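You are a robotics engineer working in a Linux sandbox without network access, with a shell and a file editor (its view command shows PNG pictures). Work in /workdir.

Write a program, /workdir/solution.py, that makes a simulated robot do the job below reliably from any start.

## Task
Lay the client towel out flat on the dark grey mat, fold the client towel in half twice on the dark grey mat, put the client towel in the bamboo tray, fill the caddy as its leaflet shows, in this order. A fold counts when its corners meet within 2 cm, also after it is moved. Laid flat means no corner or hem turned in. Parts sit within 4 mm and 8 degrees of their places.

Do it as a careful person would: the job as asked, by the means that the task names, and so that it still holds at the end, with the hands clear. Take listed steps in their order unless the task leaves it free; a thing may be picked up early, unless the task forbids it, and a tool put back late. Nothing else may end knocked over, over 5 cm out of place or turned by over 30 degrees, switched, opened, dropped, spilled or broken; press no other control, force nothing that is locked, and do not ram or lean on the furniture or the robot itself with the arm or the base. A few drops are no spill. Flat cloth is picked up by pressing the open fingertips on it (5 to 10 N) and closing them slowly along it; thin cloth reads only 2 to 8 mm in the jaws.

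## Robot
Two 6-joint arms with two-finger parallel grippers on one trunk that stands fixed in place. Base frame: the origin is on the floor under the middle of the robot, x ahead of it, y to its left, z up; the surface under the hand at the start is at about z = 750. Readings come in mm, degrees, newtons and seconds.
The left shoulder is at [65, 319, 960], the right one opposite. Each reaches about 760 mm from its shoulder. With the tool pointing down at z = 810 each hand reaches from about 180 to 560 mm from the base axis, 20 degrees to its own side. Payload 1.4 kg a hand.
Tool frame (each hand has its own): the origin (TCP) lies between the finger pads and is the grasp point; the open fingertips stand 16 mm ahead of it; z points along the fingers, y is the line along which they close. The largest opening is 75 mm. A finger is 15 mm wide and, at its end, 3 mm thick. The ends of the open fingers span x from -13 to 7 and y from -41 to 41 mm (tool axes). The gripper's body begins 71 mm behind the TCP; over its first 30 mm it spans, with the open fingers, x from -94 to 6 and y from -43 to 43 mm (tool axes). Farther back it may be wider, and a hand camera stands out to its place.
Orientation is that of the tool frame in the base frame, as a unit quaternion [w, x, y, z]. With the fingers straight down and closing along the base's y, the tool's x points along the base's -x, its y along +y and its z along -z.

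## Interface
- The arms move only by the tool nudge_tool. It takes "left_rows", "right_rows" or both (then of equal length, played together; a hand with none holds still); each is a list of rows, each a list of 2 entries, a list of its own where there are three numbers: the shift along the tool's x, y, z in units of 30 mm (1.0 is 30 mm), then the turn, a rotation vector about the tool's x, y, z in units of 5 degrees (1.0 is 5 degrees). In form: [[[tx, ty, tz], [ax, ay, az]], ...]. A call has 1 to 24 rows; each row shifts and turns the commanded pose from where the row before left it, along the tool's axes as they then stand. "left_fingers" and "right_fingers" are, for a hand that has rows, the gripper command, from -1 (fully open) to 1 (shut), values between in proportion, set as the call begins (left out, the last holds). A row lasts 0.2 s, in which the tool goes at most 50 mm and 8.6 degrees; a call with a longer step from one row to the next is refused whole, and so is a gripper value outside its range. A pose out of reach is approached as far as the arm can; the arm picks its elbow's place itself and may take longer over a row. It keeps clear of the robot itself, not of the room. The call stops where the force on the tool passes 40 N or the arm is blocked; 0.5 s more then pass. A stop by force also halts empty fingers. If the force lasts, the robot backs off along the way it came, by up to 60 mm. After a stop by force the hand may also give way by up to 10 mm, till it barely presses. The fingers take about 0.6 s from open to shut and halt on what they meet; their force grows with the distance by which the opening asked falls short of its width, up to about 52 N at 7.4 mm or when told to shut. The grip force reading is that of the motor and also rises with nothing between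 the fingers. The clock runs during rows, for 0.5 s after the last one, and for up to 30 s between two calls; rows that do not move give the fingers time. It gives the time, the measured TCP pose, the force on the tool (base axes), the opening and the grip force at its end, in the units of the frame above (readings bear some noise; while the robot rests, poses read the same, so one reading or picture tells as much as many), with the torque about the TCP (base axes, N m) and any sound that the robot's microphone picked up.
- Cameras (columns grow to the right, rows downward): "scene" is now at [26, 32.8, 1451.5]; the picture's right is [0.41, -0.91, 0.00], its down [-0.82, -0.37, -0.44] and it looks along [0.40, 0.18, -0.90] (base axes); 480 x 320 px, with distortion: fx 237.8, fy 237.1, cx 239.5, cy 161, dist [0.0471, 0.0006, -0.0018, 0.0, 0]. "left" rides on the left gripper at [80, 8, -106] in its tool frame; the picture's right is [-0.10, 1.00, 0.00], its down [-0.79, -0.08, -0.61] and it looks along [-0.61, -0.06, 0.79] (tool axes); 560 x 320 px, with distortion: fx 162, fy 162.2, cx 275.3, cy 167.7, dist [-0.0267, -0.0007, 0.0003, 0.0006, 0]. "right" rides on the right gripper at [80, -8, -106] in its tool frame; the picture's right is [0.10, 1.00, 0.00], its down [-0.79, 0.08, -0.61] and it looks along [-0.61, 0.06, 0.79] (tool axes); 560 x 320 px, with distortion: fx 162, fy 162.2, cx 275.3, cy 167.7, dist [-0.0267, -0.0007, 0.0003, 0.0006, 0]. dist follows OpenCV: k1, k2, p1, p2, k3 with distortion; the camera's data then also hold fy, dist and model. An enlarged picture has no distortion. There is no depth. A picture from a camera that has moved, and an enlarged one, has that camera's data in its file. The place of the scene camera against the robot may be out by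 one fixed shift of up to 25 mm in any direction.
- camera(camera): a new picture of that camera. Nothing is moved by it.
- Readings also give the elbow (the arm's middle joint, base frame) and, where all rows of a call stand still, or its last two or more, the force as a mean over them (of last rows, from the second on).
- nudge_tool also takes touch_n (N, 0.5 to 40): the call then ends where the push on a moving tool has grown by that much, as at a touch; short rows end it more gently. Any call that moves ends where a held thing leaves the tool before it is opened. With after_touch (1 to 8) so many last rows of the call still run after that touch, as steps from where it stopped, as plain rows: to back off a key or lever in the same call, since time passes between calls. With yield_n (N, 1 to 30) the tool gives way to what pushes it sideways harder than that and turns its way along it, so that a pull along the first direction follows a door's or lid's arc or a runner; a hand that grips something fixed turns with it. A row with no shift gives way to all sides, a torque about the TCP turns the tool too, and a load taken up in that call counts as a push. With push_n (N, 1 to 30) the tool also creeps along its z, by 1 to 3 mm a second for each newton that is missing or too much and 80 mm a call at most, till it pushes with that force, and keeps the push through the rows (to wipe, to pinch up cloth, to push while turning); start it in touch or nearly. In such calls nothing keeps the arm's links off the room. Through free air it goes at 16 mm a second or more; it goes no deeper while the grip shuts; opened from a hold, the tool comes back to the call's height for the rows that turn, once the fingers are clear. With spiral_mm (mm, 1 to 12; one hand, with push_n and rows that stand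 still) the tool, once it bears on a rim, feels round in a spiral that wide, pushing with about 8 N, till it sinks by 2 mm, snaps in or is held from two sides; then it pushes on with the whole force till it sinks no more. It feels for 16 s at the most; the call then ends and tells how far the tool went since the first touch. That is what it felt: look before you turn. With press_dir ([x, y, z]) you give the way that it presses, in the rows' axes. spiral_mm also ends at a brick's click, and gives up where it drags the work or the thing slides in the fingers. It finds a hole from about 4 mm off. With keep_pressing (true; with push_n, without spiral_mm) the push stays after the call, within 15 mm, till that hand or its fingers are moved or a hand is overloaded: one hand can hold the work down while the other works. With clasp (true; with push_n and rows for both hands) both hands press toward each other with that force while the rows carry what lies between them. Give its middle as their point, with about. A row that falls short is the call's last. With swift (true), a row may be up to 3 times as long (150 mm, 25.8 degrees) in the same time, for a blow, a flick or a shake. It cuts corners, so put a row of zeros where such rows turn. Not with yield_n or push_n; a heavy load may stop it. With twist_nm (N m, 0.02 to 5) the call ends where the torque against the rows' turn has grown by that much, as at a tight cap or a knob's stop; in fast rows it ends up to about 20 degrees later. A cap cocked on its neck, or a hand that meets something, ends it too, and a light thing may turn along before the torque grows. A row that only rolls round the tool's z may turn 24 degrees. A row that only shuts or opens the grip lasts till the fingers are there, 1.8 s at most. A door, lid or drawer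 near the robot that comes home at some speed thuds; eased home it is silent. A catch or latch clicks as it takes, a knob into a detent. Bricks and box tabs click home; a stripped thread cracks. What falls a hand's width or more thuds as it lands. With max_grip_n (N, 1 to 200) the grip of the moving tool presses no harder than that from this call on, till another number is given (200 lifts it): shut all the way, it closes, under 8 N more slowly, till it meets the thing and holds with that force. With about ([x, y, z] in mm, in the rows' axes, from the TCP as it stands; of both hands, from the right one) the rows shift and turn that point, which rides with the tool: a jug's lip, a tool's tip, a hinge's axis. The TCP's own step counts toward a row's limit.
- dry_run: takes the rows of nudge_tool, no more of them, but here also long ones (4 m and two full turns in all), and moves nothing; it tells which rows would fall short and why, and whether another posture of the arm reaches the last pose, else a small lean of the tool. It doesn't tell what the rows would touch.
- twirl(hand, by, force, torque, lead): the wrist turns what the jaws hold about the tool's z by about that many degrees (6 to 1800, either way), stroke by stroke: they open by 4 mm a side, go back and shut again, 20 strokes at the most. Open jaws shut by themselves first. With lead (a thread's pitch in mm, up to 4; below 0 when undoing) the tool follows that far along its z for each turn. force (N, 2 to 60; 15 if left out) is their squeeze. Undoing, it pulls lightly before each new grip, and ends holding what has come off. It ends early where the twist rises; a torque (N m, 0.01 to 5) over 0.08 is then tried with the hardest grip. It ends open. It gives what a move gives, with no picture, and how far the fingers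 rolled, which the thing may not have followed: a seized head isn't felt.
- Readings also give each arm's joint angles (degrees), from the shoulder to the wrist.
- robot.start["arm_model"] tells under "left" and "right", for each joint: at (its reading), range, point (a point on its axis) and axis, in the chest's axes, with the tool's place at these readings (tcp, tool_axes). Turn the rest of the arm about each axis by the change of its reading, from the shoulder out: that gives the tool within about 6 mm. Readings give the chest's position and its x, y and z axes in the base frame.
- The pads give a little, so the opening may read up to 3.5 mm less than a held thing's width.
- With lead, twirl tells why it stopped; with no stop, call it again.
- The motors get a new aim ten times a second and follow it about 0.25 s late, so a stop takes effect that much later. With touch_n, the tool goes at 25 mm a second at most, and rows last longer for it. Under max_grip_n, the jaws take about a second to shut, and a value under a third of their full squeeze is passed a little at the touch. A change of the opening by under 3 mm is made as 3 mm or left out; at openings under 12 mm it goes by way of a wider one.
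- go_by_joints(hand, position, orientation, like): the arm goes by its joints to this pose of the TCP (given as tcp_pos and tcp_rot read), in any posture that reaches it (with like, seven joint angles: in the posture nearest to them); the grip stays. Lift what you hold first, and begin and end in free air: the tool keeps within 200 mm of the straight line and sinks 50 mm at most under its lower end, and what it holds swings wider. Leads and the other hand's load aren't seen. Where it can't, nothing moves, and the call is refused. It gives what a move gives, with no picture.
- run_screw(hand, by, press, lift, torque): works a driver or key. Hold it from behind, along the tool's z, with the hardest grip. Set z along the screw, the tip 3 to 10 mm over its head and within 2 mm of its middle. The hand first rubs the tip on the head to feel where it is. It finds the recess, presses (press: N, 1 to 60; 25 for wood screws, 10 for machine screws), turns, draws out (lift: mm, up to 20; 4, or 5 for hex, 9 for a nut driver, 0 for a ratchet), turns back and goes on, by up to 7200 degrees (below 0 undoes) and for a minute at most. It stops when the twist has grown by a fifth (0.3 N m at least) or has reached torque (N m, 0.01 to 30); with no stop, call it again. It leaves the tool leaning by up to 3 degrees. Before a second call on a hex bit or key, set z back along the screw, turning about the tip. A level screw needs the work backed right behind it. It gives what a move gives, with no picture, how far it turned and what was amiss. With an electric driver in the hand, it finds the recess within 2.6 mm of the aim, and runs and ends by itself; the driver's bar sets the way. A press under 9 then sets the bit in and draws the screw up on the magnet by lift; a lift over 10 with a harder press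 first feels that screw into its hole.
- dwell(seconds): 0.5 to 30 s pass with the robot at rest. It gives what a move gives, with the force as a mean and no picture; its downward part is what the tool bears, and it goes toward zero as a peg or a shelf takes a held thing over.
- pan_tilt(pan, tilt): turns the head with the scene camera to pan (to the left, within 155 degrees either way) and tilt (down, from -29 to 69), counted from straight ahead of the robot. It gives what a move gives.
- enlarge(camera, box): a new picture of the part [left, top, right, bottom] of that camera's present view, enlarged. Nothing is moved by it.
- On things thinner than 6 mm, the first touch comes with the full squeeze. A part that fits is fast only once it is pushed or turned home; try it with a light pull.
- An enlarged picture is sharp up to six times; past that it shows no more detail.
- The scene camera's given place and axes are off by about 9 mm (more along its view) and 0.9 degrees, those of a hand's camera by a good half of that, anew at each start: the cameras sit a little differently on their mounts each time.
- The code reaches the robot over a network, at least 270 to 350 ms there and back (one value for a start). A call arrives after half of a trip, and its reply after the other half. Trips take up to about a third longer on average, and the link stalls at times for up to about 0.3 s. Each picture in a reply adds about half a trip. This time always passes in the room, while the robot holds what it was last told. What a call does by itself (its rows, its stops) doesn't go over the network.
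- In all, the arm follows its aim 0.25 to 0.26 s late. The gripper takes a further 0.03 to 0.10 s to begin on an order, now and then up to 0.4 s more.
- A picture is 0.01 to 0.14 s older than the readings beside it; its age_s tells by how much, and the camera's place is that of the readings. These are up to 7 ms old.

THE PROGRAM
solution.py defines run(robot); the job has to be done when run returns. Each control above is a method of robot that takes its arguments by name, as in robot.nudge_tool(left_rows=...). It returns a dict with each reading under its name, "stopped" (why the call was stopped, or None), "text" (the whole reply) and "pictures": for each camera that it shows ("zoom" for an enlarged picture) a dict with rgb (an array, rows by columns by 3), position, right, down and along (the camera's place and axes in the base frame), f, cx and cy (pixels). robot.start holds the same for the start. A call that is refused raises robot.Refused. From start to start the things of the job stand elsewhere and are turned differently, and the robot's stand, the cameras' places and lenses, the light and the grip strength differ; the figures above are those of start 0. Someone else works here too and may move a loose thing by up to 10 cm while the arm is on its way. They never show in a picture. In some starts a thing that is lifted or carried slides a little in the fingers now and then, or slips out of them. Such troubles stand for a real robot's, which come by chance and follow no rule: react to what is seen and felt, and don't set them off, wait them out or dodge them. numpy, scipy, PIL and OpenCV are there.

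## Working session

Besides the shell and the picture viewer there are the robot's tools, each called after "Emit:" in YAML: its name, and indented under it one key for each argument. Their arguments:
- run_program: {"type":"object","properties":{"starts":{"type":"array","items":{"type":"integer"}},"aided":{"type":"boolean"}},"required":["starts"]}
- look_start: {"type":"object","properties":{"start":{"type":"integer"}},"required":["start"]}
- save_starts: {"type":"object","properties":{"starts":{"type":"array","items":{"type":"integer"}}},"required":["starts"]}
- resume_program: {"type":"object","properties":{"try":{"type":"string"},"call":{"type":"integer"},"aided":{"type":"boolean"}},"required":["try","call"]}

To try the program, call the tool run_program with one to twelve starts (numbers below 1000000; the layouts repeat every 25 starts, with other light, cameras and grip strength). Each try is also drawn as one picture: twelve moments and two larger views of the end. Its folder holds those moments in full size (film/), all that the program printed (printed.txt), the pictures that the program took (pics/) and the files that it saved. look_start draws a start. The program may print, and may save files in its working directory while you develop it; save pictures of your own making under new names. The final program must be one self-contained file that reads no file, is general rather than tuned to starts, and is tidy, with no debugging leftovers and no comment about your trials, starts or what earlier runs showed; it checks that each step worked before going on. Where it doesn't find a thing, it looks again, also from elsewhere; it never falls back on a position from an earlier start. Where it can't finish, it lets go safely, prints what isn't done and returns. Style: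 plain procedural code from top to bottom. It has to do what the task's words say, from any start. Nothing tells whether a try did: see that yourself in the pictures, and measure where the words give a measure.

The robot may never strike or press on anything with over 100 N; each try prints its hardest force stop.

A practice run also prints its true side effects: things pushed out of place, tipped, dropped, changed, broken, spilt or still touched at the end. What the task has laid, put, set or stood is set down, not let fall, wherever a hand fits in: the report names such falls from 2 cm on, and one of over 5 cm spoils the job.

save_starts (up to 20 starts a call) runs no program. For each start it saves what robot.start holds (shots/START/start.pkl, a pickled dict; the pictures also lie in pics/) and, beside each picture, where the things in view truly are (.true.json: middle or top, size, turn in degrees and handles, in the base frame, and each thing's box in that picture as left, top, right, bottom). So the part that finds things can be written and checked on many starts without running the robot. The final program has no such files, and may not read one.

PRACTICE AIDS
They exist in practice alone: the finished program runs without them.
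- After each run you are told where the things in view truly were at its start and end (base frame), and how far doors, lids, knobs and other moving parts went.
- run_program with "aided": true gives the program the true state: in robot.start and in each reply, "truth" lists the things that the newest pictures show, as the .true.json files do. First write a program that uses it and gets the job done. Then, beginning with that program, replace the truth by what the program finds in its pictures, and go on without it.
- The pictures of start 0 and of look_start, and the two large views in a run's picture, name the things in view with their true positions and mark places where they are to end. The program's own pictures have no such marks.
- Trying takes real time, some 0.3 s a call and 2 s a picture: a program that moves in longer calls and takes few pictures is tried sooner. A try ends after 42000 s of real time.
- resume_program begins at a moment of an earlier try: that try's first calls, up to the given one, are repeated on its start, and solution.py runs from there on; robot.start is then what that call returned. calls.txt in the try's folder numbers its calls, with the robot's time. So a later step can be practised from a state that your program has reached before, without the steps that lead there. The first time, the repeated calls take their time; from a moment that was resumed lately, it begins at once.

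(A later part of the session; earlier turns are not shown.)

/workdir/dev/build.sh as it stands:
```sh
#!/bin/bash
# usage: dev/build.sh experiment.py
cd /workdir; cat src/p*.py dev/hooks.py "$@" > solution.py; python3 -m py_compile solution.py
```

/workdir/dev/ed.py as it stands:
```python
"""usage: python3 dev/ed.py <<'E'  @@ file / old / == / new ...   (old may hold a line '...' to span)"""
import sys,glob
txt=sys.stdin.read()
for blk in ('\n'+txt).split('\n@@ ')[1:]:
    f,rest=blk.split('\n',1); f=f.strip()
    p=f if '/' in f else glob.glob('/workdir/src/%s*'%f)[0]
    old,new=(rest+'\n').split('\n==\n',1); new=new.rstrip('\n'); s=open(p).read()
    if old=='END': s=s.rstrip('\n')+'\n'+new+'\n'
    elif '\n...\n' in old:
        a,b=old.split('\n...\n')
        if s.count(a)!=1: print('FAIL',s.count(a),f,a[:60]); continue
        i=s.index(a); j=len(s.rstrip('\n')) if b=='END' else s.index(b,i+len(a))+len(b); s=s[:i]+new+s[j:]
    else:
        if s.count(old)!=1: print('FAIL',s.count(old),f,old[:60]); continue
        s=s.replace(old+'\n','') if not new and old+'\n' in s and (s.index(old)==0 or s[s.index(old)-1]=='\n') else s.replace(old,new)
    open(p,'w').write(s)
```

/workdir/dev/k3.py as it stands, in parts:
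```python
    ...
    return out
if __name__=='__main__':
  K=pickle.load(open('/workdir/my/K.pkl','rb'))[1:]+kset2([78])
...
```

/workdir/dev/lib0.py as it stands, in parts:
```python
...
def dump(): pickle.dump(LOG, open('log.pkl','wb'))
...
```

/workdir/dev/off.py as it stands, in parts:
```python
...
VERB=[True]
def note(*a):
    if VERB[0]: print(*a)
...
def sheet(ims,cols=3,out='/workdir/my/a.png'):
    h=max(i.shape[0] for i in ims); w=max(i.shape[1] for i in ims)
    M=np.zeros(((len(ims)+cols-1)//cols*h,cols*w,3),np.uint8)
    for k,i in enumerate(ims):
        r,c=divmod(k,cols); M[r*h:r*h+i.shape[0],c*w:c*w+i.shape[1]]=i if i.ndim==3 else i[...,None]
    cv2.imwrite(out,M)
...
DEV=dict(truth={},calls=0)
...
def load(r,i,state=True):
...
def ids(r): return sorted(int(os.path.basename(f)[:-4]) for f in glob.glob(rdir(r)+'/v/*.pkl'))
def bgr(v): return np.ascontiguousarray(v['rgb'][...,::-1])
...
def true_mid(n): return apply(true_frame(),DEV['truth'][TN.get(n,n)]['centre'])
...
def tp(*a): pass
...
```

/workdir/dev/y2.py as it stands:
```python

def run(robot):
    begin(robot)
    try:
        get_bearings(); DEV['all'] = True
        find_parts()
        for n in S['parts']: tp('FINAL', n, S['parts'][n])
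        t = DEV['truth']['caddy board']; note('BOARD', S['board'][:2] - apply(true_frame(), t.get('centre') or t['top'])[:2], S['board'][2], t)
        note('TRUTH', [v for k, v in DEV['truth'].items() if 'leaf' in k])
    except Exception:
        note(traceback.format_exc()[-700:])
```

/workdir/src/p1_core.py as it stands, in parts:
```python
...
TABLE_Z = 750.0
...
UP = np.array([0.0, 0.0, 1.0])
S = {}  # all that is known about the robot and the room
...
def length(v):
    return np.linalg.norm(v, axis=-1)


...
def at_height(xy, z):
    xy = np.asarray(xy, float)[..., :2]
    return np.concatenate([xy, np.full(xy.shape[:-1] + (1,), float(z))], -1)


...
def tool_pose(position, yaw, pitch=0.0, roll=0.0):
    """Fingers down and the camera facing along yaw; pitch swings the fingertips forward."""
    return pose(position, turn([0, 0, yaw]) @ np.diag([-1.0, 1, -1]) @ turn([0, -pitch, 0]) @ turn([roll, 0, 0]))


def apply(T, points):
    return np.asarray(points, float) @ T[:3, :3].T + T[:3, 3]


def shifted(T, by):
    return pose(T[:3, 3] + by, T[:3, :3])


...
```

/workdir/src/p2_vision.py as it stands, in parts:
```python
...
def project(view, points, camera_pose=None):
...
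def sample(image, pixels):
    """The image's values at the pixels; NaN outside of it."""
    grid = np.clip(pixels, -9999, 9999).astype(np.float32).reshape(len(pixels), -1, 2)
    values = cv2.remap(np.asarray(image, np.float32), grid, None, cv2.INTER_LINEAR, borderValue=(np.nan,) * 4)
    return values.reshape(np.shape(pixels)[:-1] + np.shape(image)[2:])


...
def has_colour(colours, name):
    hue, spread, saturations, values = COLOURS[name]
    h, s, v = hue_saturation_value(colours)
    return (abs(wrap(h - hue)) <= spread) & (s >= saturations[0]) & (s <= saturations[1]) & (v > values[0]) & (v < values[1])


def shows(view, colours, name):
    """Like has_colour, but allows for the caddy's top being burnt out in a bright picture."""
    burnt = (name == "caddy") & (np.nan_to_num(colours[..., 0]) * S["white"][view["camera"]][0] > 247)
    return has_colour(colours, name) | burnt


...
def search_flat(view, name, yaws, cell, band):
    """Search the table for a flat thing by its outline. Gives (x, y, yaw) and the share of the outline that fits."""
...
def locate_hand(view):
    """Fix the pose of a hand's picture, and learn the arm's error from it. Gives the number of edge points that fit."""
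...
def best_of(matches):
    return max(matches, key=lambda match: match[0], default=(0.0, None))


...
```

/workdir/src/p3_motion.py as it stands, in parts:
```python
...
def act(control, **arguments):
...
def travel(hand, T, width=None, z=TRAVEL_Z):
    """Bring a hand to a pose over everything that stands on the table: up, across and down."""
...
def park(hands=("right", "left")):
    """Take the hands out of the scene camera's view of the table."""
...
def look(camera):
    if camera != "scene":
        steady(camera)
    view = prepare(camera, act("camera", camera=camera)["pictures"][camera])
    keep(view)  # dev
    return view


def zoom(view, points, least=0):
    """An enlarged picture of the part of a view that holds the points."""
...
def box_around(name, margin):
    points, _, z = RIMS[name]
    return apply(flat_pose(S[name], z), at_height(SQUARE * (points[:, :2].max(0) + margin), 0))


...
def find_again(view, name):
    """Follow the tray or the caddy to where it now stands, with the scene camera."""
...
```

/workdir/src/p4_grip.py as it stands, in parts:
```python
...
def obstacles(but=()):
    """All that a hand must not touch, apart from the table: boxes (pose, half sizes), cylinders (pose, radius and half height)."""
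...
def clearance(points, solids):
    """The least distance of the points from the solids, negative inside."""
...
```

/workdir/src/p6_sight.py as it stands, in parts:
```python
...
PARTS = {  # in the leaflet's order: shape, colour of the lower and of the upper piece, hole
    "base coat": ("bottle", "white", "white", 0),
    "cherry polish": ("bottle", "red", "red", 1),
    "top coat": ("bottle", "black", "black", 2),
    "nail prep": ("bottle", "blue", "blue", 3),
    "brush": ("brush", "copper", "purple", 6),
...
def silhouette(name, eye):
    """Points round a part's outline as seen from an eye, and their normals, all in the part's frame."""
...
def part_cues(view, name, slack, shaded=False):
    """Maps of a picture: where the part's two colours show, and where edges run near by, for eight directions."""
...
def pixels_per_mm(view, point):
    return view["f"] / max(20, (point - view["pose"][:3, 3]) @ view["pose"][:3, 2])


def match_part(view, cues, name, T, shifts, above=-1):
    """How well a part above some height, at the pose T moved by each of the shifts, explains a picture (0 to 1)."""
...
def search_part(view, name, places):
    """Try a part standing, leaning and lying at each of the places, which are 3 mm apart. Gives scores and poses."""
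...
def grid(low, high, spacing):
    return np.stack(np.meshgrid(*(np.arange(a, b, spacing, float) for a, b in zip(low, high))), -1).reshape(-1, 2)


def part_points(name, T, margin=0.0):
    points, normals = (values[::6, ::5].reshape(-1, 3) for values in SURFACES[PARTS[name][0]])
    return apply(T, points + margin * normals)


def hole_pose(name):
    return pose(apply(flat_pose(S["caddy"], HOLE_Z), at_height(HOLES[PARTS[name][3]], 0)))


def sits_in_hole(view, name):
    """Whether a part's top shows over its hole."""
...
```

```bash
cd /workdir && python3 dev/ed.py <<'E'
@@ p2
    burnt = (name == "caddy") & (np.nan_to_num(colours[..., 0]) * S["white"][view["camera"]][0] > 247)
    return has_colour(colours, name) | burnt
==
    if name != "caddy":
        return has_colour(colours, name)
    burnt = np.nan_to_num(colours[..., 0]) * S["white"][view["camera"]][0] > 247
    return has_colour(colours, name) | has_colour(colours, "pale pink") | burnt
@@ p2
    "pink": (340, 35, (.08, .55), (.15, 9)),
==
    "pale pink": (315, 50, (.055, .42), (1.03, 9)),
    "pink": (340, 35, (.08, .55), (.15, 9)),
@@ p2
    mask = cv2.GaussianBlur(mask, (0, 0), 0.5 * band / cell)
==
    if name == "board":  # the floor beyond the table's edge has much the same colour
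        mask[xs < S["mat"][0] - 210] = 0
    mask = cv2.GaussianBlur(mask, (0, 0), 0.5 * band / cell)
@@ p2
np.arange(150, 680, cell)
==
np.arange(140, 680, cell)
@@ p6
def search_table(view, strips, scores):
...
def sight_part(name, T):
==
def locate_part(name, areas):
    """The pose of a part that agrees best with both pictures of one of the areas, and the sum of its two scores."""
    matches, shifts = [], at_height(grid((-6, -6), (7, 7), 1.5), 0)
    for order in (1, -1):
        for places, pictures in areas:
            first, second = pictures[::order]
            found = [(score, T) for score, T in search_part(first, name, places)
                     if clearance(part_points(name, T), obstacles(["towel", "board"])) > -5]
            if found:
                cues = part_cues(second, name, 0.8 * pixels_per_mm(second, at_height(places.mean(0), 775)))
                matches += [(score + match_part(second, cues, name, T, shifts).max(), T) for score, T in found]
        note("   pairs", name, sorted([(round(s, 2), T[:2, 3].round().tolist()) for s, T in matches])[::-1][:5])  # dev
        if best_of(matches)[0] > 1.05:
            break
    return best_of(matches)


def find_parts():
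    """Find the caddy and all its parts. It takes two viewpoints to tell a standing part from one that lies along the line of sight."""
    park()
    scene, y = look("scene"), S["mat"][1]
    find_again(scene, "caddy")
    S["board"] = search_flat(scene, "board", range(-60, 61, 2), 3, 6)[0]
    close = zoom(scene, [box_around("caddy", 10) + z * UP for z in (0, 70)])
    S["parts"] = {name: hole_pose(name) for name in PARTS if sits_in_hole(close, name)}
    S["placed"] = set(S["parts"])
    if len(S["placed"]) == len(PARTS):
        return
    areas = [(grid((x, y + left), (x + 225, y + left + 250), 3), []) for x in (385, 170) for left in (-130, 110, 350)]
    for lookout, in_view in ((None, areas), (tool_pose([120, y + 450, 990], -15, 20), areas[3:]),
                             (tool_pose([330, y + 330, 1000], 0, 20), areas[:3])):
        view = scene if lookout is None else look_from(lookout)
        for places, pictures in in_view:
            pictures.append(zoom(view, [at_height(places, z) for z in (TABLE_Z - 30, TABLE_Z + 100)]))
    for name in [name for name in reversed(PARTS) if name not in S["placed"]]:
        score, T = locate_part(name, areas)
        if score > 0.6:
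            S["parts"][name] = T
            tp("found", name, T, score)  # dev


def look_from(T):
    """Take the open left hand to a pose, and a picture with its camera there."""
    travel("left", T, width=75)
    view = look("left")
    locate_hand(view)
    return view


def sight_part(name, T):
E
cat > dev/y1.py <<'E'
exec(open('/workdir/dev/off.py').read())
seen=set(); E=[]
for d in sorted(glob.glob('/workdir/runs/0[4-9]*_start*'),reverse=True):
    s=d.split('start')[1]; r='%d_%s'%(int(os.path.basename(d)[:3]),s)
    if s in seen or not os.path.isdir(d+'/v'): continue
    for i in ids(r)[10:50]:
        try: v=load(r,i)
        except Exception: break
        if v['camera']=='scene' and v['f']<300 and 'caddy board' in DEV['truth'] and 'regions' in S:
            p,sc=search_flat(v,'board',range(-60,61,2),3,6); e=p[:2]-true_mid('caddy board')[:2]; seen.add(s)
            E.append(length(e))
            if length(e)>9: print(r,i,e,p[2],round(sc,2))
            break
print(len(E),np.median(E))
E
python3 dev/y1.py
```

```text
82_137 45 [-107.9    5.8] -4.0 0.82
80_121 44 [-57.   1.] -2.0 1.02
76_27 46 [23.9 -2.4] 0.0 0.88
76_26 46 [-81. -13.] 0.0 0.7
76_25 45 [-110.   -1.] 0.0 0.93
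47 4.242640687119285
```

```bash
cd /workdir && python3 dev/ed.py <<'E'
@@ p2
    if name == "board":  # the floor beyond the table's edge has much the same colour
        mask[xs < S["mat"][0] - 210] = 0
==
    if name == "board":  # the caddy may cover it, and the floor beyond the table's edge has much the same colour
        mask[has_colour(colours, "pink") | has_colour(colours, "pale pink")] = 0.5
        mask[xs < S["mat"][0] - 215] = -0.5
@@ p2
    mask = shows(view, sample(view["image"], project(view, ground)), name).astype(np.float32)
==
    colours = sample(view["image"], project(view, ground))
    mask = shows(view, colours, name).astype(np.float32)
E
python3 dev/y1.py
```

```text
80_121 44 [-33.  -2.] -2.0 1.14
76_28 45 [-23.  -6.] 2.0 1.2
76_27 46 [23.9 -2.4] 0.0 0.98
76_26 46 [ -3. -16.] -2.0 0.73
64_1 45 [45.  -1.8] 0.0 1.13
47 3.605551275463989
```

```bash
cd /workdir && sed -i '/TRUTH/d; /FINAL/d; s/, S\[.board.\]\[2\], t)/)/' dev/y2.py && cat >> dev/y2.py <<'E'
    act('dwell', seconds=0.5); note('END', time.process_time())
E
dev/build.sh dev/y2.py
```

```text
(no output)
```

Emit:
run_program:
  starts: [126,128,131,137,138,134,135,136,141,149]
  aided: true

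```text
start 126: the program ran to its end; ended at 126 s after 67 calls; force stops 0; side effects: none; picture: runs/083_start126/film.png
truly, at the start (base frame, mm): client towel middle [330.0, 220.0, 779.0], its own corners [[244.0, 164.0, 753.0], [350.0, 249.0, 753.0], [447.0, 294.0, 753.0], [231.0, 186.0, 778.0]], 19% lying open; dark grey mat top [380.0, 250.0, 750.0], turned -90.0 degrees; bamboo tray top [374.0, -22.0, 754.0], turned -83.0 degrees; manicure caddy middle [504.0, 531.0, 770.0], turned 98.0 degrees; base coat bottle middle [237.0, 513.0, 797.0], turned -139.0 degrees; cherry polish bottle middle [340.0, 447.0, 764.0], turned 1.0 degrees; top coat bottle middle [315.0, 669.0, 797.0], turned -155.0 degrees; nail prep bottle middle [373.0, 688.0, 797.0], turned -40.0 degrees; small oil bottle middle [391.0, 607.0, 797.0], turned 10.0 degrees; hand cream tube middle [476.0, 748.0, 764.0], turned 175.0 degrees; nail dusting brush middle [223.0, 581.0, 796.0], turned 89.0 degrees; bamboo tray middle [374.0, -22.0, 760.0], turned -83.0 degrees; caddy board middle [373.0, 593.0, 754.0], turned -91.0 degrees
truly, at the end (base frame, mm): client towel middle [330.0, 220.0, 779.0], its own corners [[244.0, 164.0, 753.0], [350.0, 249.0, 753.0], [447.0, 294.0, 753.0], [231.0, 186.0, 778.0]], 19% lying open; dark grey mat top [380.0, 250.0, 750.0], turned -90.0 degrees; bamboo tray top [374.0, -22.0, 754.0], turned -83.0 degrees; manicure caddy middle [504.0, 531.0, 770.0], turned 98.0 degrees; base coat bottle middle [237.0, 513.0, 797.0], turned -139.0 degrees; cherry polish bottle middle [340.0, 447.0, 764.0], turned 1.0 degrees; top coat bottle middle [315.0, 669.0, 797.0], turned -155.0 degrees; nail prep bottle middle [373.0, 688.0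, 797.0], turned -40.0 degrees; small oil bottle middle [391.0, 607.0, 797.0], turned 10.0 degrees; hand cream tube middle [476.0, 748.0, 764.0], turned 175.0 degrees; nail dusting brush middle [223.0, 581.0, 796.0], turned 89.0 degrees; caddy board middle [373.0, 593.0, 754.0], turned -91.0 degrees; bamboo tray middle [374.0, -22.0, 760.0], turned -83.0 degrees; caddy leaflet middle [754.0, 512.0, 883.0], turned -103.0 degrees

start 128: the program ran to its end; ended at 129 s after 66 calls; force stops 0; side effects: none; picture: runs/083_start128/film.png
truly, at the start (base frame, mm): client towel middle [380.0, 206.0, 779.0], its own corners [[274.0, 199.0, 753.0], [410.0, 216.0, 753.0], [523.0, 185.0, 757.0], [282.0, 225.0, 776.0]], 18% lying open; dark grey mat top [380.0, 300.0, 750.0], turned -90.0 degrees; bamboo tray top [389.0, -31.0, 754.0], turned -74.0 degrees; manicure caddy middle [467.0, 676.0, 770.0], turned -7.0 degrees; base coat bottle middle [226.0, 639.0, 797.0], turned -178.0 degrees; cherry polish bottle middle [230.0, 709.0, 797.0], turned 80.0 degrees; top coat bottle middle [495.0, 564.0, 797.0], turned 56.0 degrees; nail prep bottle middle [276.0, 674.0, 797.0], turned 4.0 degrees; small oil bottle middle [335.0, 741.0, 797.0], turned -8.0 degrees; hand cream tube middle [223.0, 583.0, 800.0], turned 49.0 degrees; nail dusting brush middle [451.0, 509.0, 765.0], turned 9.0 degrees; bamboo tray middle [389.0, -31.0, 760.0], turned -74.0 degrees; caddy board middle [348.0, 648.0, 754.0], turned -88.0 degrees
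truly, at the end (base frame, mm): client towel middle [380.0, 206.0, 779.0], its own corners [[274.0, 199.0, 753.0], [410.0, 216.0, 753.0], [523.0, 185.0, 757.0], [282.0, 225.0, 776.0]], 18% lying open; dark grey mat top [380.0, 300.0, 750.0], turned -90.0 degrees; bamboo tray top [389.0, -31.0, 754.0], turned -74.0 degrees; manicure caddy middle [467.0, 676.0, 770.0], turned -7.0 degrees; base coat bottle middle [226.0, 639.0, 797.0], turned -178.0 degrees; cherry polish bottle middle [230.0, 709.0, 797.0], turned 80.0 degrees; top coat bottle middle [495.0, 564.0, 797.0], turned 56.0 degrees; nail prep bottle middle [276.0, 674.0, 797.0], turned 4.0 degrees; small oil bottle middle [335.0, 741.0, 797.0], turned -8.0 degrees; hand cream tube middle [223.0, 583.0, 800.0], turned 49.0 degrees; nail dusting brush middle [451.0, 509.0, 765.0], turned 9.0 degrees; caddy board middle [348.0, 648.0, 754.0], turned -88.0 degrees; bamboo tray middle [389.0, -31.0, 760.0], turned -74.0 degrees; caddy leaflet middle [725.0, 604.0, 883.0], turned -85.0 degrees

start 131: the program ran to its end; ended at 128 s after 65 calls; force stops 0; side effects: none; picture: runs/083_start131/film.png
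truly, at the start (base frame, mm): client towel middle [346.0, 183.0, 778.0], its own corners [[265.0, 123.0, 753.0], [366.0, 211.0, 753.0], [467.0, 256.0, 753.0], [254.0, 138.0, 772.0]], 18% lying open; dark grey mat top [380.0, 250.0, 750.0], turned -90.0 degrees; bamboo tray top [316.0, -20.0, 754.0], turned -91.0 degrees; manicure caddy middle [458.0, 583.0, 770.0], turned -90.0 degrees; base coat bottle middle [248.0, 661.0, 797.0], turned -70.0 degrees; cherry polish bottle middle [301.0, 739.0, 764.0], turned -179.0 degrees; top coat bottle middle [304.0, 535.0, 797.0], turned 19.0 degrees; nail prep bottle middle [361.0, 665.0, 797.0], turned 158.0 degrees; small oil bottle middle [202.0, 504.0, 797.0], turned 48.0 degrees; hand cream tube middle [370.0, 526.0, 800.0], turned 1.0 degrees; nail dusting brush middle [348.0, 582.0, 796.0], turned -90.0 degrees; bamboo tray middle [316.0, -20.0, 760.0], turned -91.0 degrees; caddy board middle [358.0, 582.0, 754.0], turned -90.0 degrees
truly, at the end (base frame, mm): client towel middle [346.0, 183.0, 778.0], its own corners [[265.0, 123.0, 753.0], [366.0, 211.0, 753.0], [467.0, 256.0, 753.0], [254.0, 138.0, 772.0]], 18% lying open; dark grey mat top [380.0, 250.0, 750.0], turned -90.0 degrees; bamboo tray top [316.0, -20.0, 754.0], turned -91.0 degrees; manicure caddy middle [458.0, 583.0, 770.0], turned -90.0 degrees; base coat bottle middle [248.0, 661.0, 797.0], turned -70.0 degrees; cherry polish bottle middle [301.0, 739.0, 764.0], turned -179.0 degrees; top coat bottle middle [304.0, 535.0, 797.0], turned 19.0 degrees; nail prep bottle middle [361.0, 665.0, 797.0], turned 158.0 degrees; small oil bottle middle [202.0, 504.0, 797.0], turned 48.0 degrees; hand cream tube middle [370.0, 526.0, 800.0], turned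 1.0 degrees; nail dusting brush middle [348.0, 582.0, 796.0], turned -90.0 degrees; caddy board middle [358.0, 582.0, 754.0], turned -90.0 degrees; bamboo tray middle [316.0, -20.0, 760.0], turned -91.0 degrees

start 137: the program ran to its end; ended at 127 s after 65 calls; force stops 0; side effects: none; picture: runs/083_start137/film.png
truly, at the start (base frame, mm): client towel middle [362.0, 184.0, 778.0], its own corners [[267.0, 137.0, 753.0], [385.0, 210.0, 753.0], [495.0, 238.0, 753.0], [261.0, 160.0, 783.0]], 18% lying open; dark grey mat top [380.0, 250.0, 750.0], turned -90.0 degrees; bamboo tray top [372.0, -99.0, 754.0], turned -91.0 degrees; manicure caddy middle [467.0, 580.0, 770.0], turned -93.0 degrees; base coat bottle middle [236.0, 630.0, 797.0], turned -107.0 degrees; cherry polish bottle middle [373.0, 545.0, 797.0], turned 40.0 degrees; top coat bottle middle [338.0, 752.0, 764.0], turned -3.0 degrees; nail prep bottle middle [325.0, 620.0, 797.0], turned 134.0 degrees; small oil bottle middle [235.0, 497.0, 797.0], turned 18.0 degrees; hand cream tube middle [229.0, 578.0, 800.0], turned 125.0 degrees; nail dusting brush middle [295.0, 536.0, 796.0], turned -101.0 degrees; bamboo tray middle [372.0, -99.0, 760.0], turned -91.0 degrees; caddy board middle [367.0, 586.0, 754.0], turned -93.0 degrees
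truly, at the end (base frame, mm): client towel middle [362.0, 184.0, 778.0], its own corners [[267.0, 137.0, 753.0], [385.0, 210.0, 753.0], [495.0, 238.0, 753.0], [261.0, 160.0, 783.0]], 18% lying open; dark grey mat top [380.0, 250.0, 750.0], turned -90.0 degrees; bamboo tray top [372.0, -99.0, 754.0], turned -91.0 degrees; manicure caddy middle [467.0, 580.0, 770.0], turned -93.0 degrees; base coat bottle middle [236.0, 630.0, 797.0], turned -107.0 degrees; cherry polish bottle middle [373.0, 545.0, 797.0], turned 40.0 degrees; top coat bottle middle [338.0, 752.0, 764.0], turned -3.0 degrees; nail prep bottle middle [325.0, 620.0, 797.0], turned 134.0 degrees; small oil bottle middle [235.0, 497.0, 797.0], turned 18.0 degrees; hand cream tube middle [229.0, 578.0, 800.0], turned 125.0 degrees; nail dusting brush middle [295.0, 536.0, 796.0], turned -101.0 degrees; caddy board middle [367.0, 586.0, 754.0], turned -93.0 degrees; bamboo tray middle [372.0, -99.0, 760.0], turned -91.0 degrees; caddy leaflet middle [664.0, 626.0, 883.0], turned -94.0 degrees

start 138: the program ran to its end; ended at 122 s after 65 calls; force stops 0; side effects: none; picture: runs/083_start138/film.png
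truly, at the start (base frame, mm): client towel middle [329.0, 176.0, 779.0], its own corners [[227.0, 159.0, 753.0], [357.0, 186.0, 753.0], [467.0, 171.0, 753.0], [226.0, 172.0, 792.0]], 18% lying open; dark grey mat top [380.0, 250.0, 750.0], turned -90.0 degrees; bamboo tray top [365.0, -53.0, 754.0], turned -79.0 degrees; manicure caddy middle [439.0, 519.0, 770.0], turned -1.0 degrees; base coat bottle middle [339.0, 772.0, 789.0], turned -161.0 degrees; cherry polish bottle middle [208.0, 588.0, 797.0], turned -90.0 degrees; top coat bottle middle [410.0, 627.0, 797.0], turned -39.0 degrees; nail prep bottle middle [556.0, 616.0, 780.0], turned -20.0 degrees; small oil bottle middle [280.0, 756.0, 764.0], turned -1.0 degrees; hand cream tube middle [281.0, 438.0, 763.0], turned -174.0 degrees; nail dusting brush middle [319.0, 635.0, 796.0], turned 147.0 degrees; bamboo tray middle [365.0, -53.0, 760.0], turned -79.0 degrees; caddy board middle [355.0, 600.0, 754.0], turned -90.0 degrees
truly, at the end (base frame, mm): client towel middle [329.0, 176.0, 779.0], its own corners [[227.0, 159.0, 753.0], [357.0, 186.0, 753.0], [467.0, 171.0, 753.0], [226.0, 172.0, 792.0]], 18% lying open; dark grey mat top [380.0, 250.0, 750.0], turned -90.0 degrees; bamboo tray top [365.0, -53.0, 754.0], turned -79.0 degrees; manicure caddy middle [439.0, 519.0, 770.0], turned -1.0 degrees; base coat bottle middle [339.0, 772.0, 789.0], turned -161.0 degrees; cherry polish bottle middle [208.0, 588.0, 797.0], turned -90.0 degrees; top coat bottle middle [410.0, 627.0, 797.0], turned -39.0 degrees; nail prep bottle middle [556.0, 616.0, 780.0], turned -20.0 degrees; small oil bottle middle [280.0, 756.0, 764.0], turned -1.0 degrees; hand cream tube middle [281.0, 438.0, 763.0],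 turned -174.0 degrees; nail dusting brush middle [319.0, 635.0, 796.0], turned 147.0 degrees; caddy board middle [355.0, 600.0, 754.0], turned -90.0 degrees; bamboo tray middle [365.0, -53.0, 760.0], turned -79.0 degrees; caddy leaflet middle [671.0, 627.0, 883.0], turned -94.0 degrees

start 134: the program ran to its end; ended at 124 s after 61 calls; force stops 0; side effects: none; picture: runs/083_start134/film.png
truly, at the start (base frame, mm): client towel middle [300.0, 162.0, 778.0], its own corners [[223.0, 94.0, 753.0], [318.0, 191.0, 753.0], [424.0, 236.0, 753.0], [208.0, 112.0, 773.0]], 18% lying open; dark grey mat top [380.0, 150.0, 750.0], turned -90.0 degrees; bamboo tray top [333.0, -106.0, 754.0], turned -94.0 degrees; manicure caddy middle [488.0, 493.0, 770.0], turned -94.0 degrees; base coat bottle middle [348.0, 523.0, 797.0], turned 9.0 degrees; cherry polish bottle middle [383.0, 418.0, 797.0], turned -44.0 degrees; top coat bottle middle [337.0, 591.0, 797.0], turned 151.0 degrees; nail prep bottle middle [389.0, 588.0, 797.0], turned 160.0 degrees; small oil bottle middle [270.0, 578.0, 797.0], turned 111.0 degrees; hand cream tube middle [313.0, 426.0, 800.0], turned 48.0 degrees; nail dusting brush middle [241.0, 522.0, 796.0], turned 92.0 degrees; bamboo tray middle [333.0, -106.0, 760.0], turned -94.0 degrees; caddy board middle [388.0, 501.0, 754.0], turned -94.0 degrees
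truly, at the end (base frame, mm): client towel middle [300.0, 162.0, 778.0], its own corners [[223.0, 94.0, 753.0], [318.0, 191.0, 753.0], [424.0, 236.0, 753.0], [208.0, 112.0, 773.0]], 18% lying open; dark grey mat top [380.0, 150.0, 750.0], turned -90.0 degrees; bamboo tray top [333.0, -106.0, 754.0], turned -94.0 degrees; manicure caddy middle [488.0, 493.0, 770.0], turned -94.0 degrees; base coat bottle middle [348.0, 523.0, 797.0], turned 9.0 degrees; cherry polish bottle middle [383.0, 418.0, 797.0], turned -44.0 degrees; top coat bottle middle [337.0, 591.0, 797.0], turned 151.0 degrees; nail prep bottle middle [389.0, 588.0, 797.0], turned 160.0 degrees; small oil bottle middle [270.0, 578.0, 797.0], turned 111.0 degrees; hand cream tube middle [313.0, 426.0, 800.0], turned 48.0 degrees; nail dusting brush middle [241.0, 522.0, 796.0], turned 92.0 degrees; caddy board middle [388.0, 501.0, 754.0], turned -94.0 degrees; bamboo tray middle [333.0, -106.0, 760.0], turned -94.0 degrees; caddy leaflet middle [687.0, 545.0, 883.0], turned -93.0 degrees

start 135: the program ran to its end; ended at 124 s after 66 calls; force stops 0; side effects: none; picture: runs/083_start135/film.png
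truly, at the start (base frame, mm): client towel middle [309.0, 183.0, 777.0], its own corners [[229.0, 120.0, 753.0], [328.0, 210.0, 753.0], [427.0, 261.0, 753.0], [213.0, 136.0, 775.0]], 17% lying open; dark grey mat top [380.0, 250.0, 750.0], turned -90.0 degrees; bamboo tray top [398.0, -73.0, 754.0], turned -110.0 degrees; manicure caddy middle [461.0, 533.0, 770.0], turned 87.0 degrees; base coat bottle middle [217.0, 643.0, 797.0], turned 117.0 degrees; cherry polish bottle middle [458.0, 716.0, 764.0], turned -9.0 degrees; top coat bottle middle [214.0, 496.0, 797.0], turned -59.0 degrees; nail prep bottle middle [261.0, 566.0, 797.0], turned -73.0 degrees; small oil bottle middle [307.0, 670.0, 797.0], turned -111.0 degrees; hand cream tube middle [204.0, 586.0, 800.0], turned 97.0 degrees; nail dusting brush middle [361.0, 507.0, 796.0], turned -178.0 degrees; bamboo tray middle [398.0, -73.0, 760.0], turned -110.0 degrees; caddy board middle [359.0, 577.0, 754.0], turned -97.0 degrees
truly, at the end (base frame, mm): client towel middle [309.0, 183.0, 777.0], its own corners [[229.0, 120.0, 753.0], [328.0, 210.0, 753.0], [427.0, 261.0, 753.0], [213.0, 136.0, 775.0]], 17% lying open; dark grey mat top [380.0, 250.0, 750.0], turned -90.0 degrees; bamboo tray top [398.0, -73.0, 754.0], turned -110.0 degrees; manicure caddy middle [461.0, 533.0, 770.0], turned 87.0 degrees; cherry polish bottle middle [458.0, 716.0, 764.0], turned -9.0 degrees; top coat bottle middle [214.0, 496.0, 797.0], turned -59.0 degrees; nail prep bottle middle [261.0, 566.0, 797.0], turned -73.0 degrees; small oil bottle middle [307.0, 670.0, 797.0], turned -111.0 degrees; nail dusting brush middle [361.0, 507.0, 796.0], turned -178.0 degrees; caddy board middle [359.0, 577.0, 754.0],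 turned -97.0 degrees; bamboo tray middle [398.0, -73.0, 760.0], turned -110.0 degrees; caddy leaflet middle [754.0, 566.0, 883.0], turned -108.0 degrees

start 136: the program ran to its end; ended at 132 s after 68 calls; force stops 0; side effects: none; picture: runs/083_start136/film.png
truly, at the start (base frame, mm): client towel middle [336.0, 267.0, 773.0], its own corners [[235.0, 224.0, 753.0], [353.0, 299.0, 753.0], [475.0, 340.0, 753.0], [238.0, 235.0, 786.0]], 25% lying open; dark grey mat top [380.0, 300.0, 750.0], turned -90.0 degrees; bamboo tray top [380.0, -50.0, 754.0], turned -101.0 degrees; manicure caddy middle [470.0, 637.0, 770.0], turned 109.0 degrees; base coat bottle middle [207.0, 730.0, 797.0], turned -1.0 degrees; cherry polish bottle middle [318.0, 572.0, 797.0], turned -24.0 degrees; top coat bottle middle [244.0, 646.0, 797.0], turned 171.0 degrees; nail prep bottle middle [286.0, 755.0, 797.0], turned 123.0 degrees; small oil bottle middle [329.0, 659.0, 797.0], turned -130.0 degrees; hand cream tube middle [267.0, 700.0, 800.0], turned 28.0 degrees; nail dusting brush middle [359.0, 739.0, 796.0], turned -169.0 degrees; bamboo tray middle [380.0, -50.0, 760.0], turned -101.0 degrees; caddy board middle [376.0, 678.0, 754.0], turned -81.0 degrees
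truly, at the end (base frame, mm): client towel middle [336.0, 267.0, 773.0], its own corners [[235.0, 224.0, 753.0], [353.0, 299.0, 753.0], [475.0, 340.0, 753.0], [238.0, 235.0, 786.0]], 25% lying open; dark grey mat top [380.0, 300.0, 750.0], turned -90.0 degrees; bamboo tray top [380.0, -50.0, 754.0], turned -101.0 degrees; manicure caddy middle [470.0, 637.0, 770.0], turned 109.0 degrees; cherry polish bottle middle [318.0, 572.0, 797.0], turned -24.0 degrees; top coat bottle middle [244.0, 646.0, 797.0], turned 171.0 degrees; nail prep bottle middle [286.0, 755.0, 797.0], turned 123.0 degrees; small oil bottle middle [329.0, 659.0, 797.0], turned -130.0 degrees; hand cream tube middle [267.0, 700.0, 800.0], turned 28.0 degrees; nail dusting brush middle [359.0, 739.0, 796.0], turned -169.0 degrees; caddy board middle [376.0, 678.0, 754.0], turned -81.0 degrees; bamboo tray middle [380.0, -50.0, 760.0], turned -101.0 degrees; caddy leaflet middle [704.0, 652.0, 883.0], turned -81.0 degrees

start 141: the program ran to its end; ended at 124 s after 66 calls; force stops 0; side effects: none; picture: runs/083_start141/film.png
truly, at the start (base frame, mm): client towel middle [380.0, 159.0, 779.0], its own corners [[286.0, 103.0, 753.0], [385.0, 152.0, 753.0], [509.0, 235.0, 753.0], [283.0, 111.0, 766.0]], 19% lying open; dark grey mat top [380.0, 250.0, 750.0], turned -90.0 degrees; bamboo tray top [371.0, -17.0, 754.0], turned -76.0 degrees; manicure caddy middle [473.0, 507.0, 770.0], turned 89.0 degrees; base coat bottle middle [194.0, 558.0, 797.0], turned 87.0 degrees; cherry polish bottle middle [388.0, 601.0, 797.0], turned 92.0 degrees; top coat bottle middle [355.0, 540.0, 797.0], turned 99.0 degrees; nail prep bottle middle [423.0, 745.0, 764.0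], turned -3.0 degrees; small oil bottle middle [296.0, 759.0, 764.0], turned 176.0 degrees; hand cream tube middle [224.0, 611.0, 800.0], turned -25.0 degrees; nail dusting brush middle [278.0, 500.0, 796.0], turned -116.0 degrees; bamboo tray middle [371.0, -17.0, 760.0], turned -76.0 degrees; caddy board middle [355.0, 594.0, 754.0], turned -94.0 degrees
truly, at the end (base frame, mm): client towel middle [380.0, 159.0, 779.0], its own corners [[286.0, 103.0, 753.0], [385.0, 152.0, 753.0], [509.0, 235.0, 753.0], [283.0, 111.0, 766.0]], 19% lying open; dark grey mat top [380.0, 250.0, 750.0], turned -90.0 degrees; bamboo tray top [371.0, -17.0, 754.0], turned -76.0 degrees; manicure caddy middle [473.0, 507.0, 770.0], turned 89.0 degrees; cherry polish bottle middle [388.0, 601.0, 797.0], turned 92.0 degrees; top coat bottle middle [355.0, 540.0, 797.0], turned 99.0 degrees; nail prep bottle middle [423.0, 745.0, 764.0], turned -3.0 degrees; small oil bottle middle [296.0, 759.0, 764.0], turned 176.0 degrees; hand cream tube middle [224.0, 611.0, 800.0], turned -25.0 degrees; nail dusting brush middle [278.0, 500.0, 796.0], turned -116.0 degrees; caddy board middle [355.0, 594.0, 754.0], turned -94.0 degrees; bamboo tray middle [371.0, -17.0, 760.0], turned -76.0 degrees; caddy leaflet middle [722.0, 592.0, 883.0], turned -97.0 degrees

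start 149: the program ran to its end; ended at 127 s after 66 calls; force stops 0; side effects: none; picture: runs/083_start149/film.png
truly, at the start (base frame, mm): client towel middle [314.0, 157.0, 778.0], its own corners [[212.0, 141.0, 753.0], [344.0, 170.0, 753.0], [458.0, 152.0, 753.0], [212.0, 168.0, 776.0]], 18% lying open; dark grey mat top [380.0, 250.0, 750.0], turned -90.0 degrees; bamboo tray top [395.0, -49.0, 754.0], turned -111.0 degrees; manicure caddy middle [465.0, 530.0, 770.0], turned 95.0 degrees; base coat bottle middle [206.0, 594.0, 797.0], turned 112.0 degrees; cherry polish bottle middle [282.0, 506.0, 797.0], turned -106.0 degrees; top coat bottle middle [297.0, 653.0, 797.0], turned -169.0 degrees; nail prep bottle middle [478.0, 679.0, 797.0], turned -172.0 degrees; small oil bottle middle [205.0, 541.0, 797.0], turned 40.0 degrees; hand cream tube middle [229.0, 659.0, 800.0], turned -34.0 degrees; nail dusting brush middle [400.0, 738.0, 765.0], turned -179.0 degrees; bamboo tray middle [395.0, -49.0, 760.0], turned -111.0 degrees; caddy board middle [357.0, 599.0, 754.0], turned -88.0 degrees
truly, at the end (base frame, mm): client towel middle [314.0, 157.0, 778.0], its own corners [[212.0, 141.0, 753.0], [344.0, 170.0, 753.0], [458.0, 152.0, 753.0], [212.0, 168.0, 776.0]], 18% lying open; dark grey mat top [380.0, 250.0, 750.0], turned -90.0 degrees; bamboo tray top [395.0, -49.0, 754.0], turned -111.0 degrees; manicure caddy middle [465.0, 530.0, 770.0], turned 95.0 degrees; cherry polish bottle middle [282.0, 506.0, 797.0], turned -106.0 degrees; top coat bottle middle [297.0, 653.0, 797.0], turned -169.0 degrees; nail prep bottle middle [478.0, 679.0, 797.0], turned -172.0 degrees; small oil bottle middle [205.0, 541.0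, 797.0], turned 40.0 degrees; nail dusting brush middle [400.0, 738.0, 765.0], turned -179.0 degrees; caddy board middle [357.0, 599.0, 754.0], turned -88.0 degrees; bamboo tray middle [395.0, -49.0, 760.0], turned -111.0 degrees; caddy leaflet middle [741.0, 551.0, 883.0], turned -104.0 degrees
```

```bash
cd /workdir; cat > dev/fs.py <<'E'
import re,sys,glob,numpy as np
for d in sorted(glob.glob('runs/%03d_*'%int(sys.argv[1]))):
    o=[]; bad=[]
    for l in open(d+'/log.txt'):
        m=re.search(r'found (.*?) ([\d.]+) \[.*err \[([^\]]*)\]',l)
        if m:
            e=np.abs(np.array(m.group(3).split(),float)).max(); o.append('%s %s(%d)'%(m.group(1)[:4],m.group(2),e))
            if e>6: bad.append(l.strip())
        if 'END' in l or 'Error' in l or 'Failed' in l: o.append(l.strip()[:100])
    print(d[14:],*o); 
    for b in bad: print('    ',b)
E
python3 dev/fs.py 83; grep -h "pairs base" runs/083*/log.txt | cut -c1-170
```

```text
126 oil 1.54(1) hand 1.27(0) brus 1.19(8) nail 1.49(1) top  1.48(1) cher 1.03(0) base 1.21(1) 67|126s END 54.24
     66|93s found brush 1.19 [203.1 575.6 788. ] tilt 0.0 yaw -0 | err [ 0.8  6.4 -8. ] 0
128 oil 1.49(1) hand 1.28(1) brus 1.33(0) nail 1.43(1) top  1.27(1) cher 1.3(1) base 1.16(1) 66|128s END 50.47
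131 oil 1.36(2) hand 1.25(2) brus 1.47(1) nail 1.27(1) top  1.3(1) cher 1.37(2) base 1.13(3) 65|128s END 80.78
134 oil 1.15(3) hand 1.04(0) brus 1.58(0) nail 1.42(1) top  1.43(1) cher 1.25(1) base 1.27(1) 61|124s END 60.69
135 oil 1.36(1) hand 1.32(2) brus 0.89(1) nail 1.1(1) top  1.26(2) cher 1.18(1) base 1.3(2) 66|124s END 50.62
136 oil 1.3(1) hand 1.25(5) brus 1.62(0) nail 1.15(0) top  1.28(1) cher 0.78(1) base 1.34(0) 68|132s END 52.26
137 oil 1.4(1) hand 1.26(0) brus 1.03(0) nail 1.46(1) top  1.43(0) cher 1.51(0) base 1.15(0) 65|127s END 56.28
138 oil 1.3(0) hand 1.34(1) brus 1.72(0) nail 1.04(2) top  1.41(0) cher 1.3(1) base 1.05(246) 65|122s END 83.6
     64|89s found base coat 1.05 [599.8 549.3 764.6] tilt 89.9 yaw 87 | err [ 245.8 -246.7  -24.4] 0
141 oil 1.31(0) hand 1.46(1) brus 0.9(0) nail 1.27(1) top  1.19(0) cher 1.19(0) base 1.26(0) 66|124s END 51.76
149 oil 1.16(1) hand 1.39(0) brus 1.3(0) nail 1.55(1) top  1.31(1) cher 1.06(1) base 1.24(0) 66|127s END 50.19
66|93s    pairs base coat [(1.21, [216.0, 501.0]), (0.83, [625.0, 399.0]), (0.8, [568.0, 316.0]), (0.76, [569.0, 221.0]), (0.67, [553.0, 737.0])]
65|95s    pairs base coat [(1.16, [227.0, 640.0]), (1.14, [228.0, 640.0]), (0.96, [230.0, 648.0]), (0.82, [223.0, 626.0]), (0.78, [592.0, 668.0])]
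64|94s    pairs base coat [(1.03, [286.0, 657.0]), (0.8, [280.0, 647.0]), (0.72, [525.0, 794.0]), (0.67, [554.0, 701.0]), (0.61, [541.0, 708.0])]
64|94s    pairs base coat [(1.13, [290.0, 656.0]), (1.03, [286.0, 657.0]), (0.8, [280.0, 647.0]), (0.74, [506.0, 705.0]), (0.72, [525.0, 794.0])]
60|90s    pairs base coat [(1.27, [371.0, 530.0]), (0.96, [361.0, 515.0]), (0.9, [361.0, 515.0]), (0.89, [580.0, 390.0]), (0.82, [586.0, 479.0])]
65|91s    pairs base coat [(1.3, [200.0, 628.0]), (0.87, [613.0, 449.0]), (0.84, [592.0, 392.0]), (0.81, [198.0, 614.0]), (0.76, [613.0, 217.0])]
67|98s    pairs base coat [(1.34, [185.0, 737.0]), (0.91, [578.0, 856.0]), (0.88, [584.0, 837.0]), (0.84, [182.0, 722.0]), (0.82, [623.0, 502.0])]
64|94s    pairs base coat [(1.15, [224.0, 644.0]), (1.08, [223.0, 640.0]), (1.0, [586.0, 830.0]), (0.99, [556.0, 526.0]), (0.94, [536.0, 685.0])]
64|89s    pairs base coat [(1.04, [353.0, 796.0]), (1.03, [595.0, 587.0]), (1.01, [592.0, 540.0]), (0.99, [616.0, 851.0]), (0.94, [615.0, 847.0])]
64|89s    pairs base coat [(1.05, [598.0, 510.0]), (1.04, [353.0, 796.0]), (1.03, [595.0, 587.0]), (1.01, [592.0, 540.0]), (0.99, [616.0, 851.0])]
65|91s    pairs base coat [(1.26, [212.0, 558.0]), (0.91, [602.0, 459.0]), (0.89, [597.0, 430.0]), (0.87, [484.0, 694.0]), (0.75, [558.0, 393.0])]
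65|94s    pairs base coat [(1.24, [190.0, 584.0]), (1.1, [191.0, 585.0]), (1.1, [191.0, 585.0]), (0.86, [594.0, 380.0]), (0.79, [569.0, 377.0])]
```

```bash
cd /workdir && cat > dev/y3.py <<'E'
exec(open('/workdir/dev/off.py').read())
from multiprocessing import Pool
VERB[0]=False; cv2.setNumThreads(1)
def areas_of(r):
    I=ids(r); V=[load(r,i) for i in I[-14:]]; V=[v for v in V if v.get('dist') is None or not np.any(v['dist'])]; y=S['mat'][1]
    A=[grid((x, y + left), (x + 225, y + left + 250), 3) for x in (385, 170) for left in (-130, 110, 350)]
    return [(A[k],[V[k],V[6+(k+3)%6]]) for k in range(6)]
def job(r):
    areas=areas_of(r); out=[]
    for name in reversed(PARTS):
        if name!='base coat': S['parts'][name]=locate_part(name,areas)[1]
    for order in (1,-1):
        for k,(places,pics) in enumerate(areas):
            first,second=pics[::order]
            for s,T in search_part(first,name,places):
                if clearance(part_points(name, T), obstacles(["towel", "board"])) > -5:
                    sh=at_height(grid((-6, -6), (7, 7), 1.5), 0); cues = part_cues(second, name, 0.8 * pixels_per_mm(second, at_height(places.mean(0), 775)))
                    m=match_part(second, cues, name, T, sh); e=length(apply(T,UP*39)-true_mid(name))
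                    out.append(dict(r=r,k=k,order=order,s=s,s2=m.max(),T=T,T2=shifted(T,sh[m.argmax()]),e=e))
    return out
if __name__=='__main__':
    R=['83_%s'%d.split('start')[1] for d in sorted(glob.glob('/workdir/runs/083*'))]
    pickle.dump(Pool(5).map(job,R),open('/workdir/my/B.pkl','wb'))
E
time python3 dev/y3.py; cat > dev/y4.py <<'E'
exec(open('/workdir/dev/y3.py').read().split('if __name')[0])
B=pickle.load(open('/workdir/my/B.pkl','rb')); ims=[]
for out in B:
    A=areas_of(out[0]['r']); out.sort(key=lambda c:-c['s']-c['s2'])
    for c in [c for c in out if c['e']<9][:1]+[c for c in out if c['e']>45][:3]:
        for v,T,s in zip(A[c['k']][1][::c['order']],(c['T'],c['T2']),(c['s'],c['s2'])):
            m=bgr(v); P=silhouette('base coat',apply(np.linalg.inv(T),v['pose'][:3,3]))[0][::7]
            u=project(v,apply(T,UP*39)); k=1.3/pixels_per_mm(v,T[:3,3]); M=np.array([[k,0,80-k*u[0]],[0,k,60-k*u[1]]]); m=cv2.warpAffine(m,M,(160,120))
            for p in project(v,apply(T,P))*k+M[:,2]: cv2.circle(m,(int(p[0]+.5),int(p[1]+.5)),0,(0,0,255))
            cv2.putText(m,'%s %.2f'%(c['r'][3:],s),(2,10),0,.4,(255,0,0)); ims.append(m)
sheet(ims,8)
E
python3 dev/y4.py
```

```text
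real	6m19.072s
user	12m23.429s
sys	0m2.463s
```

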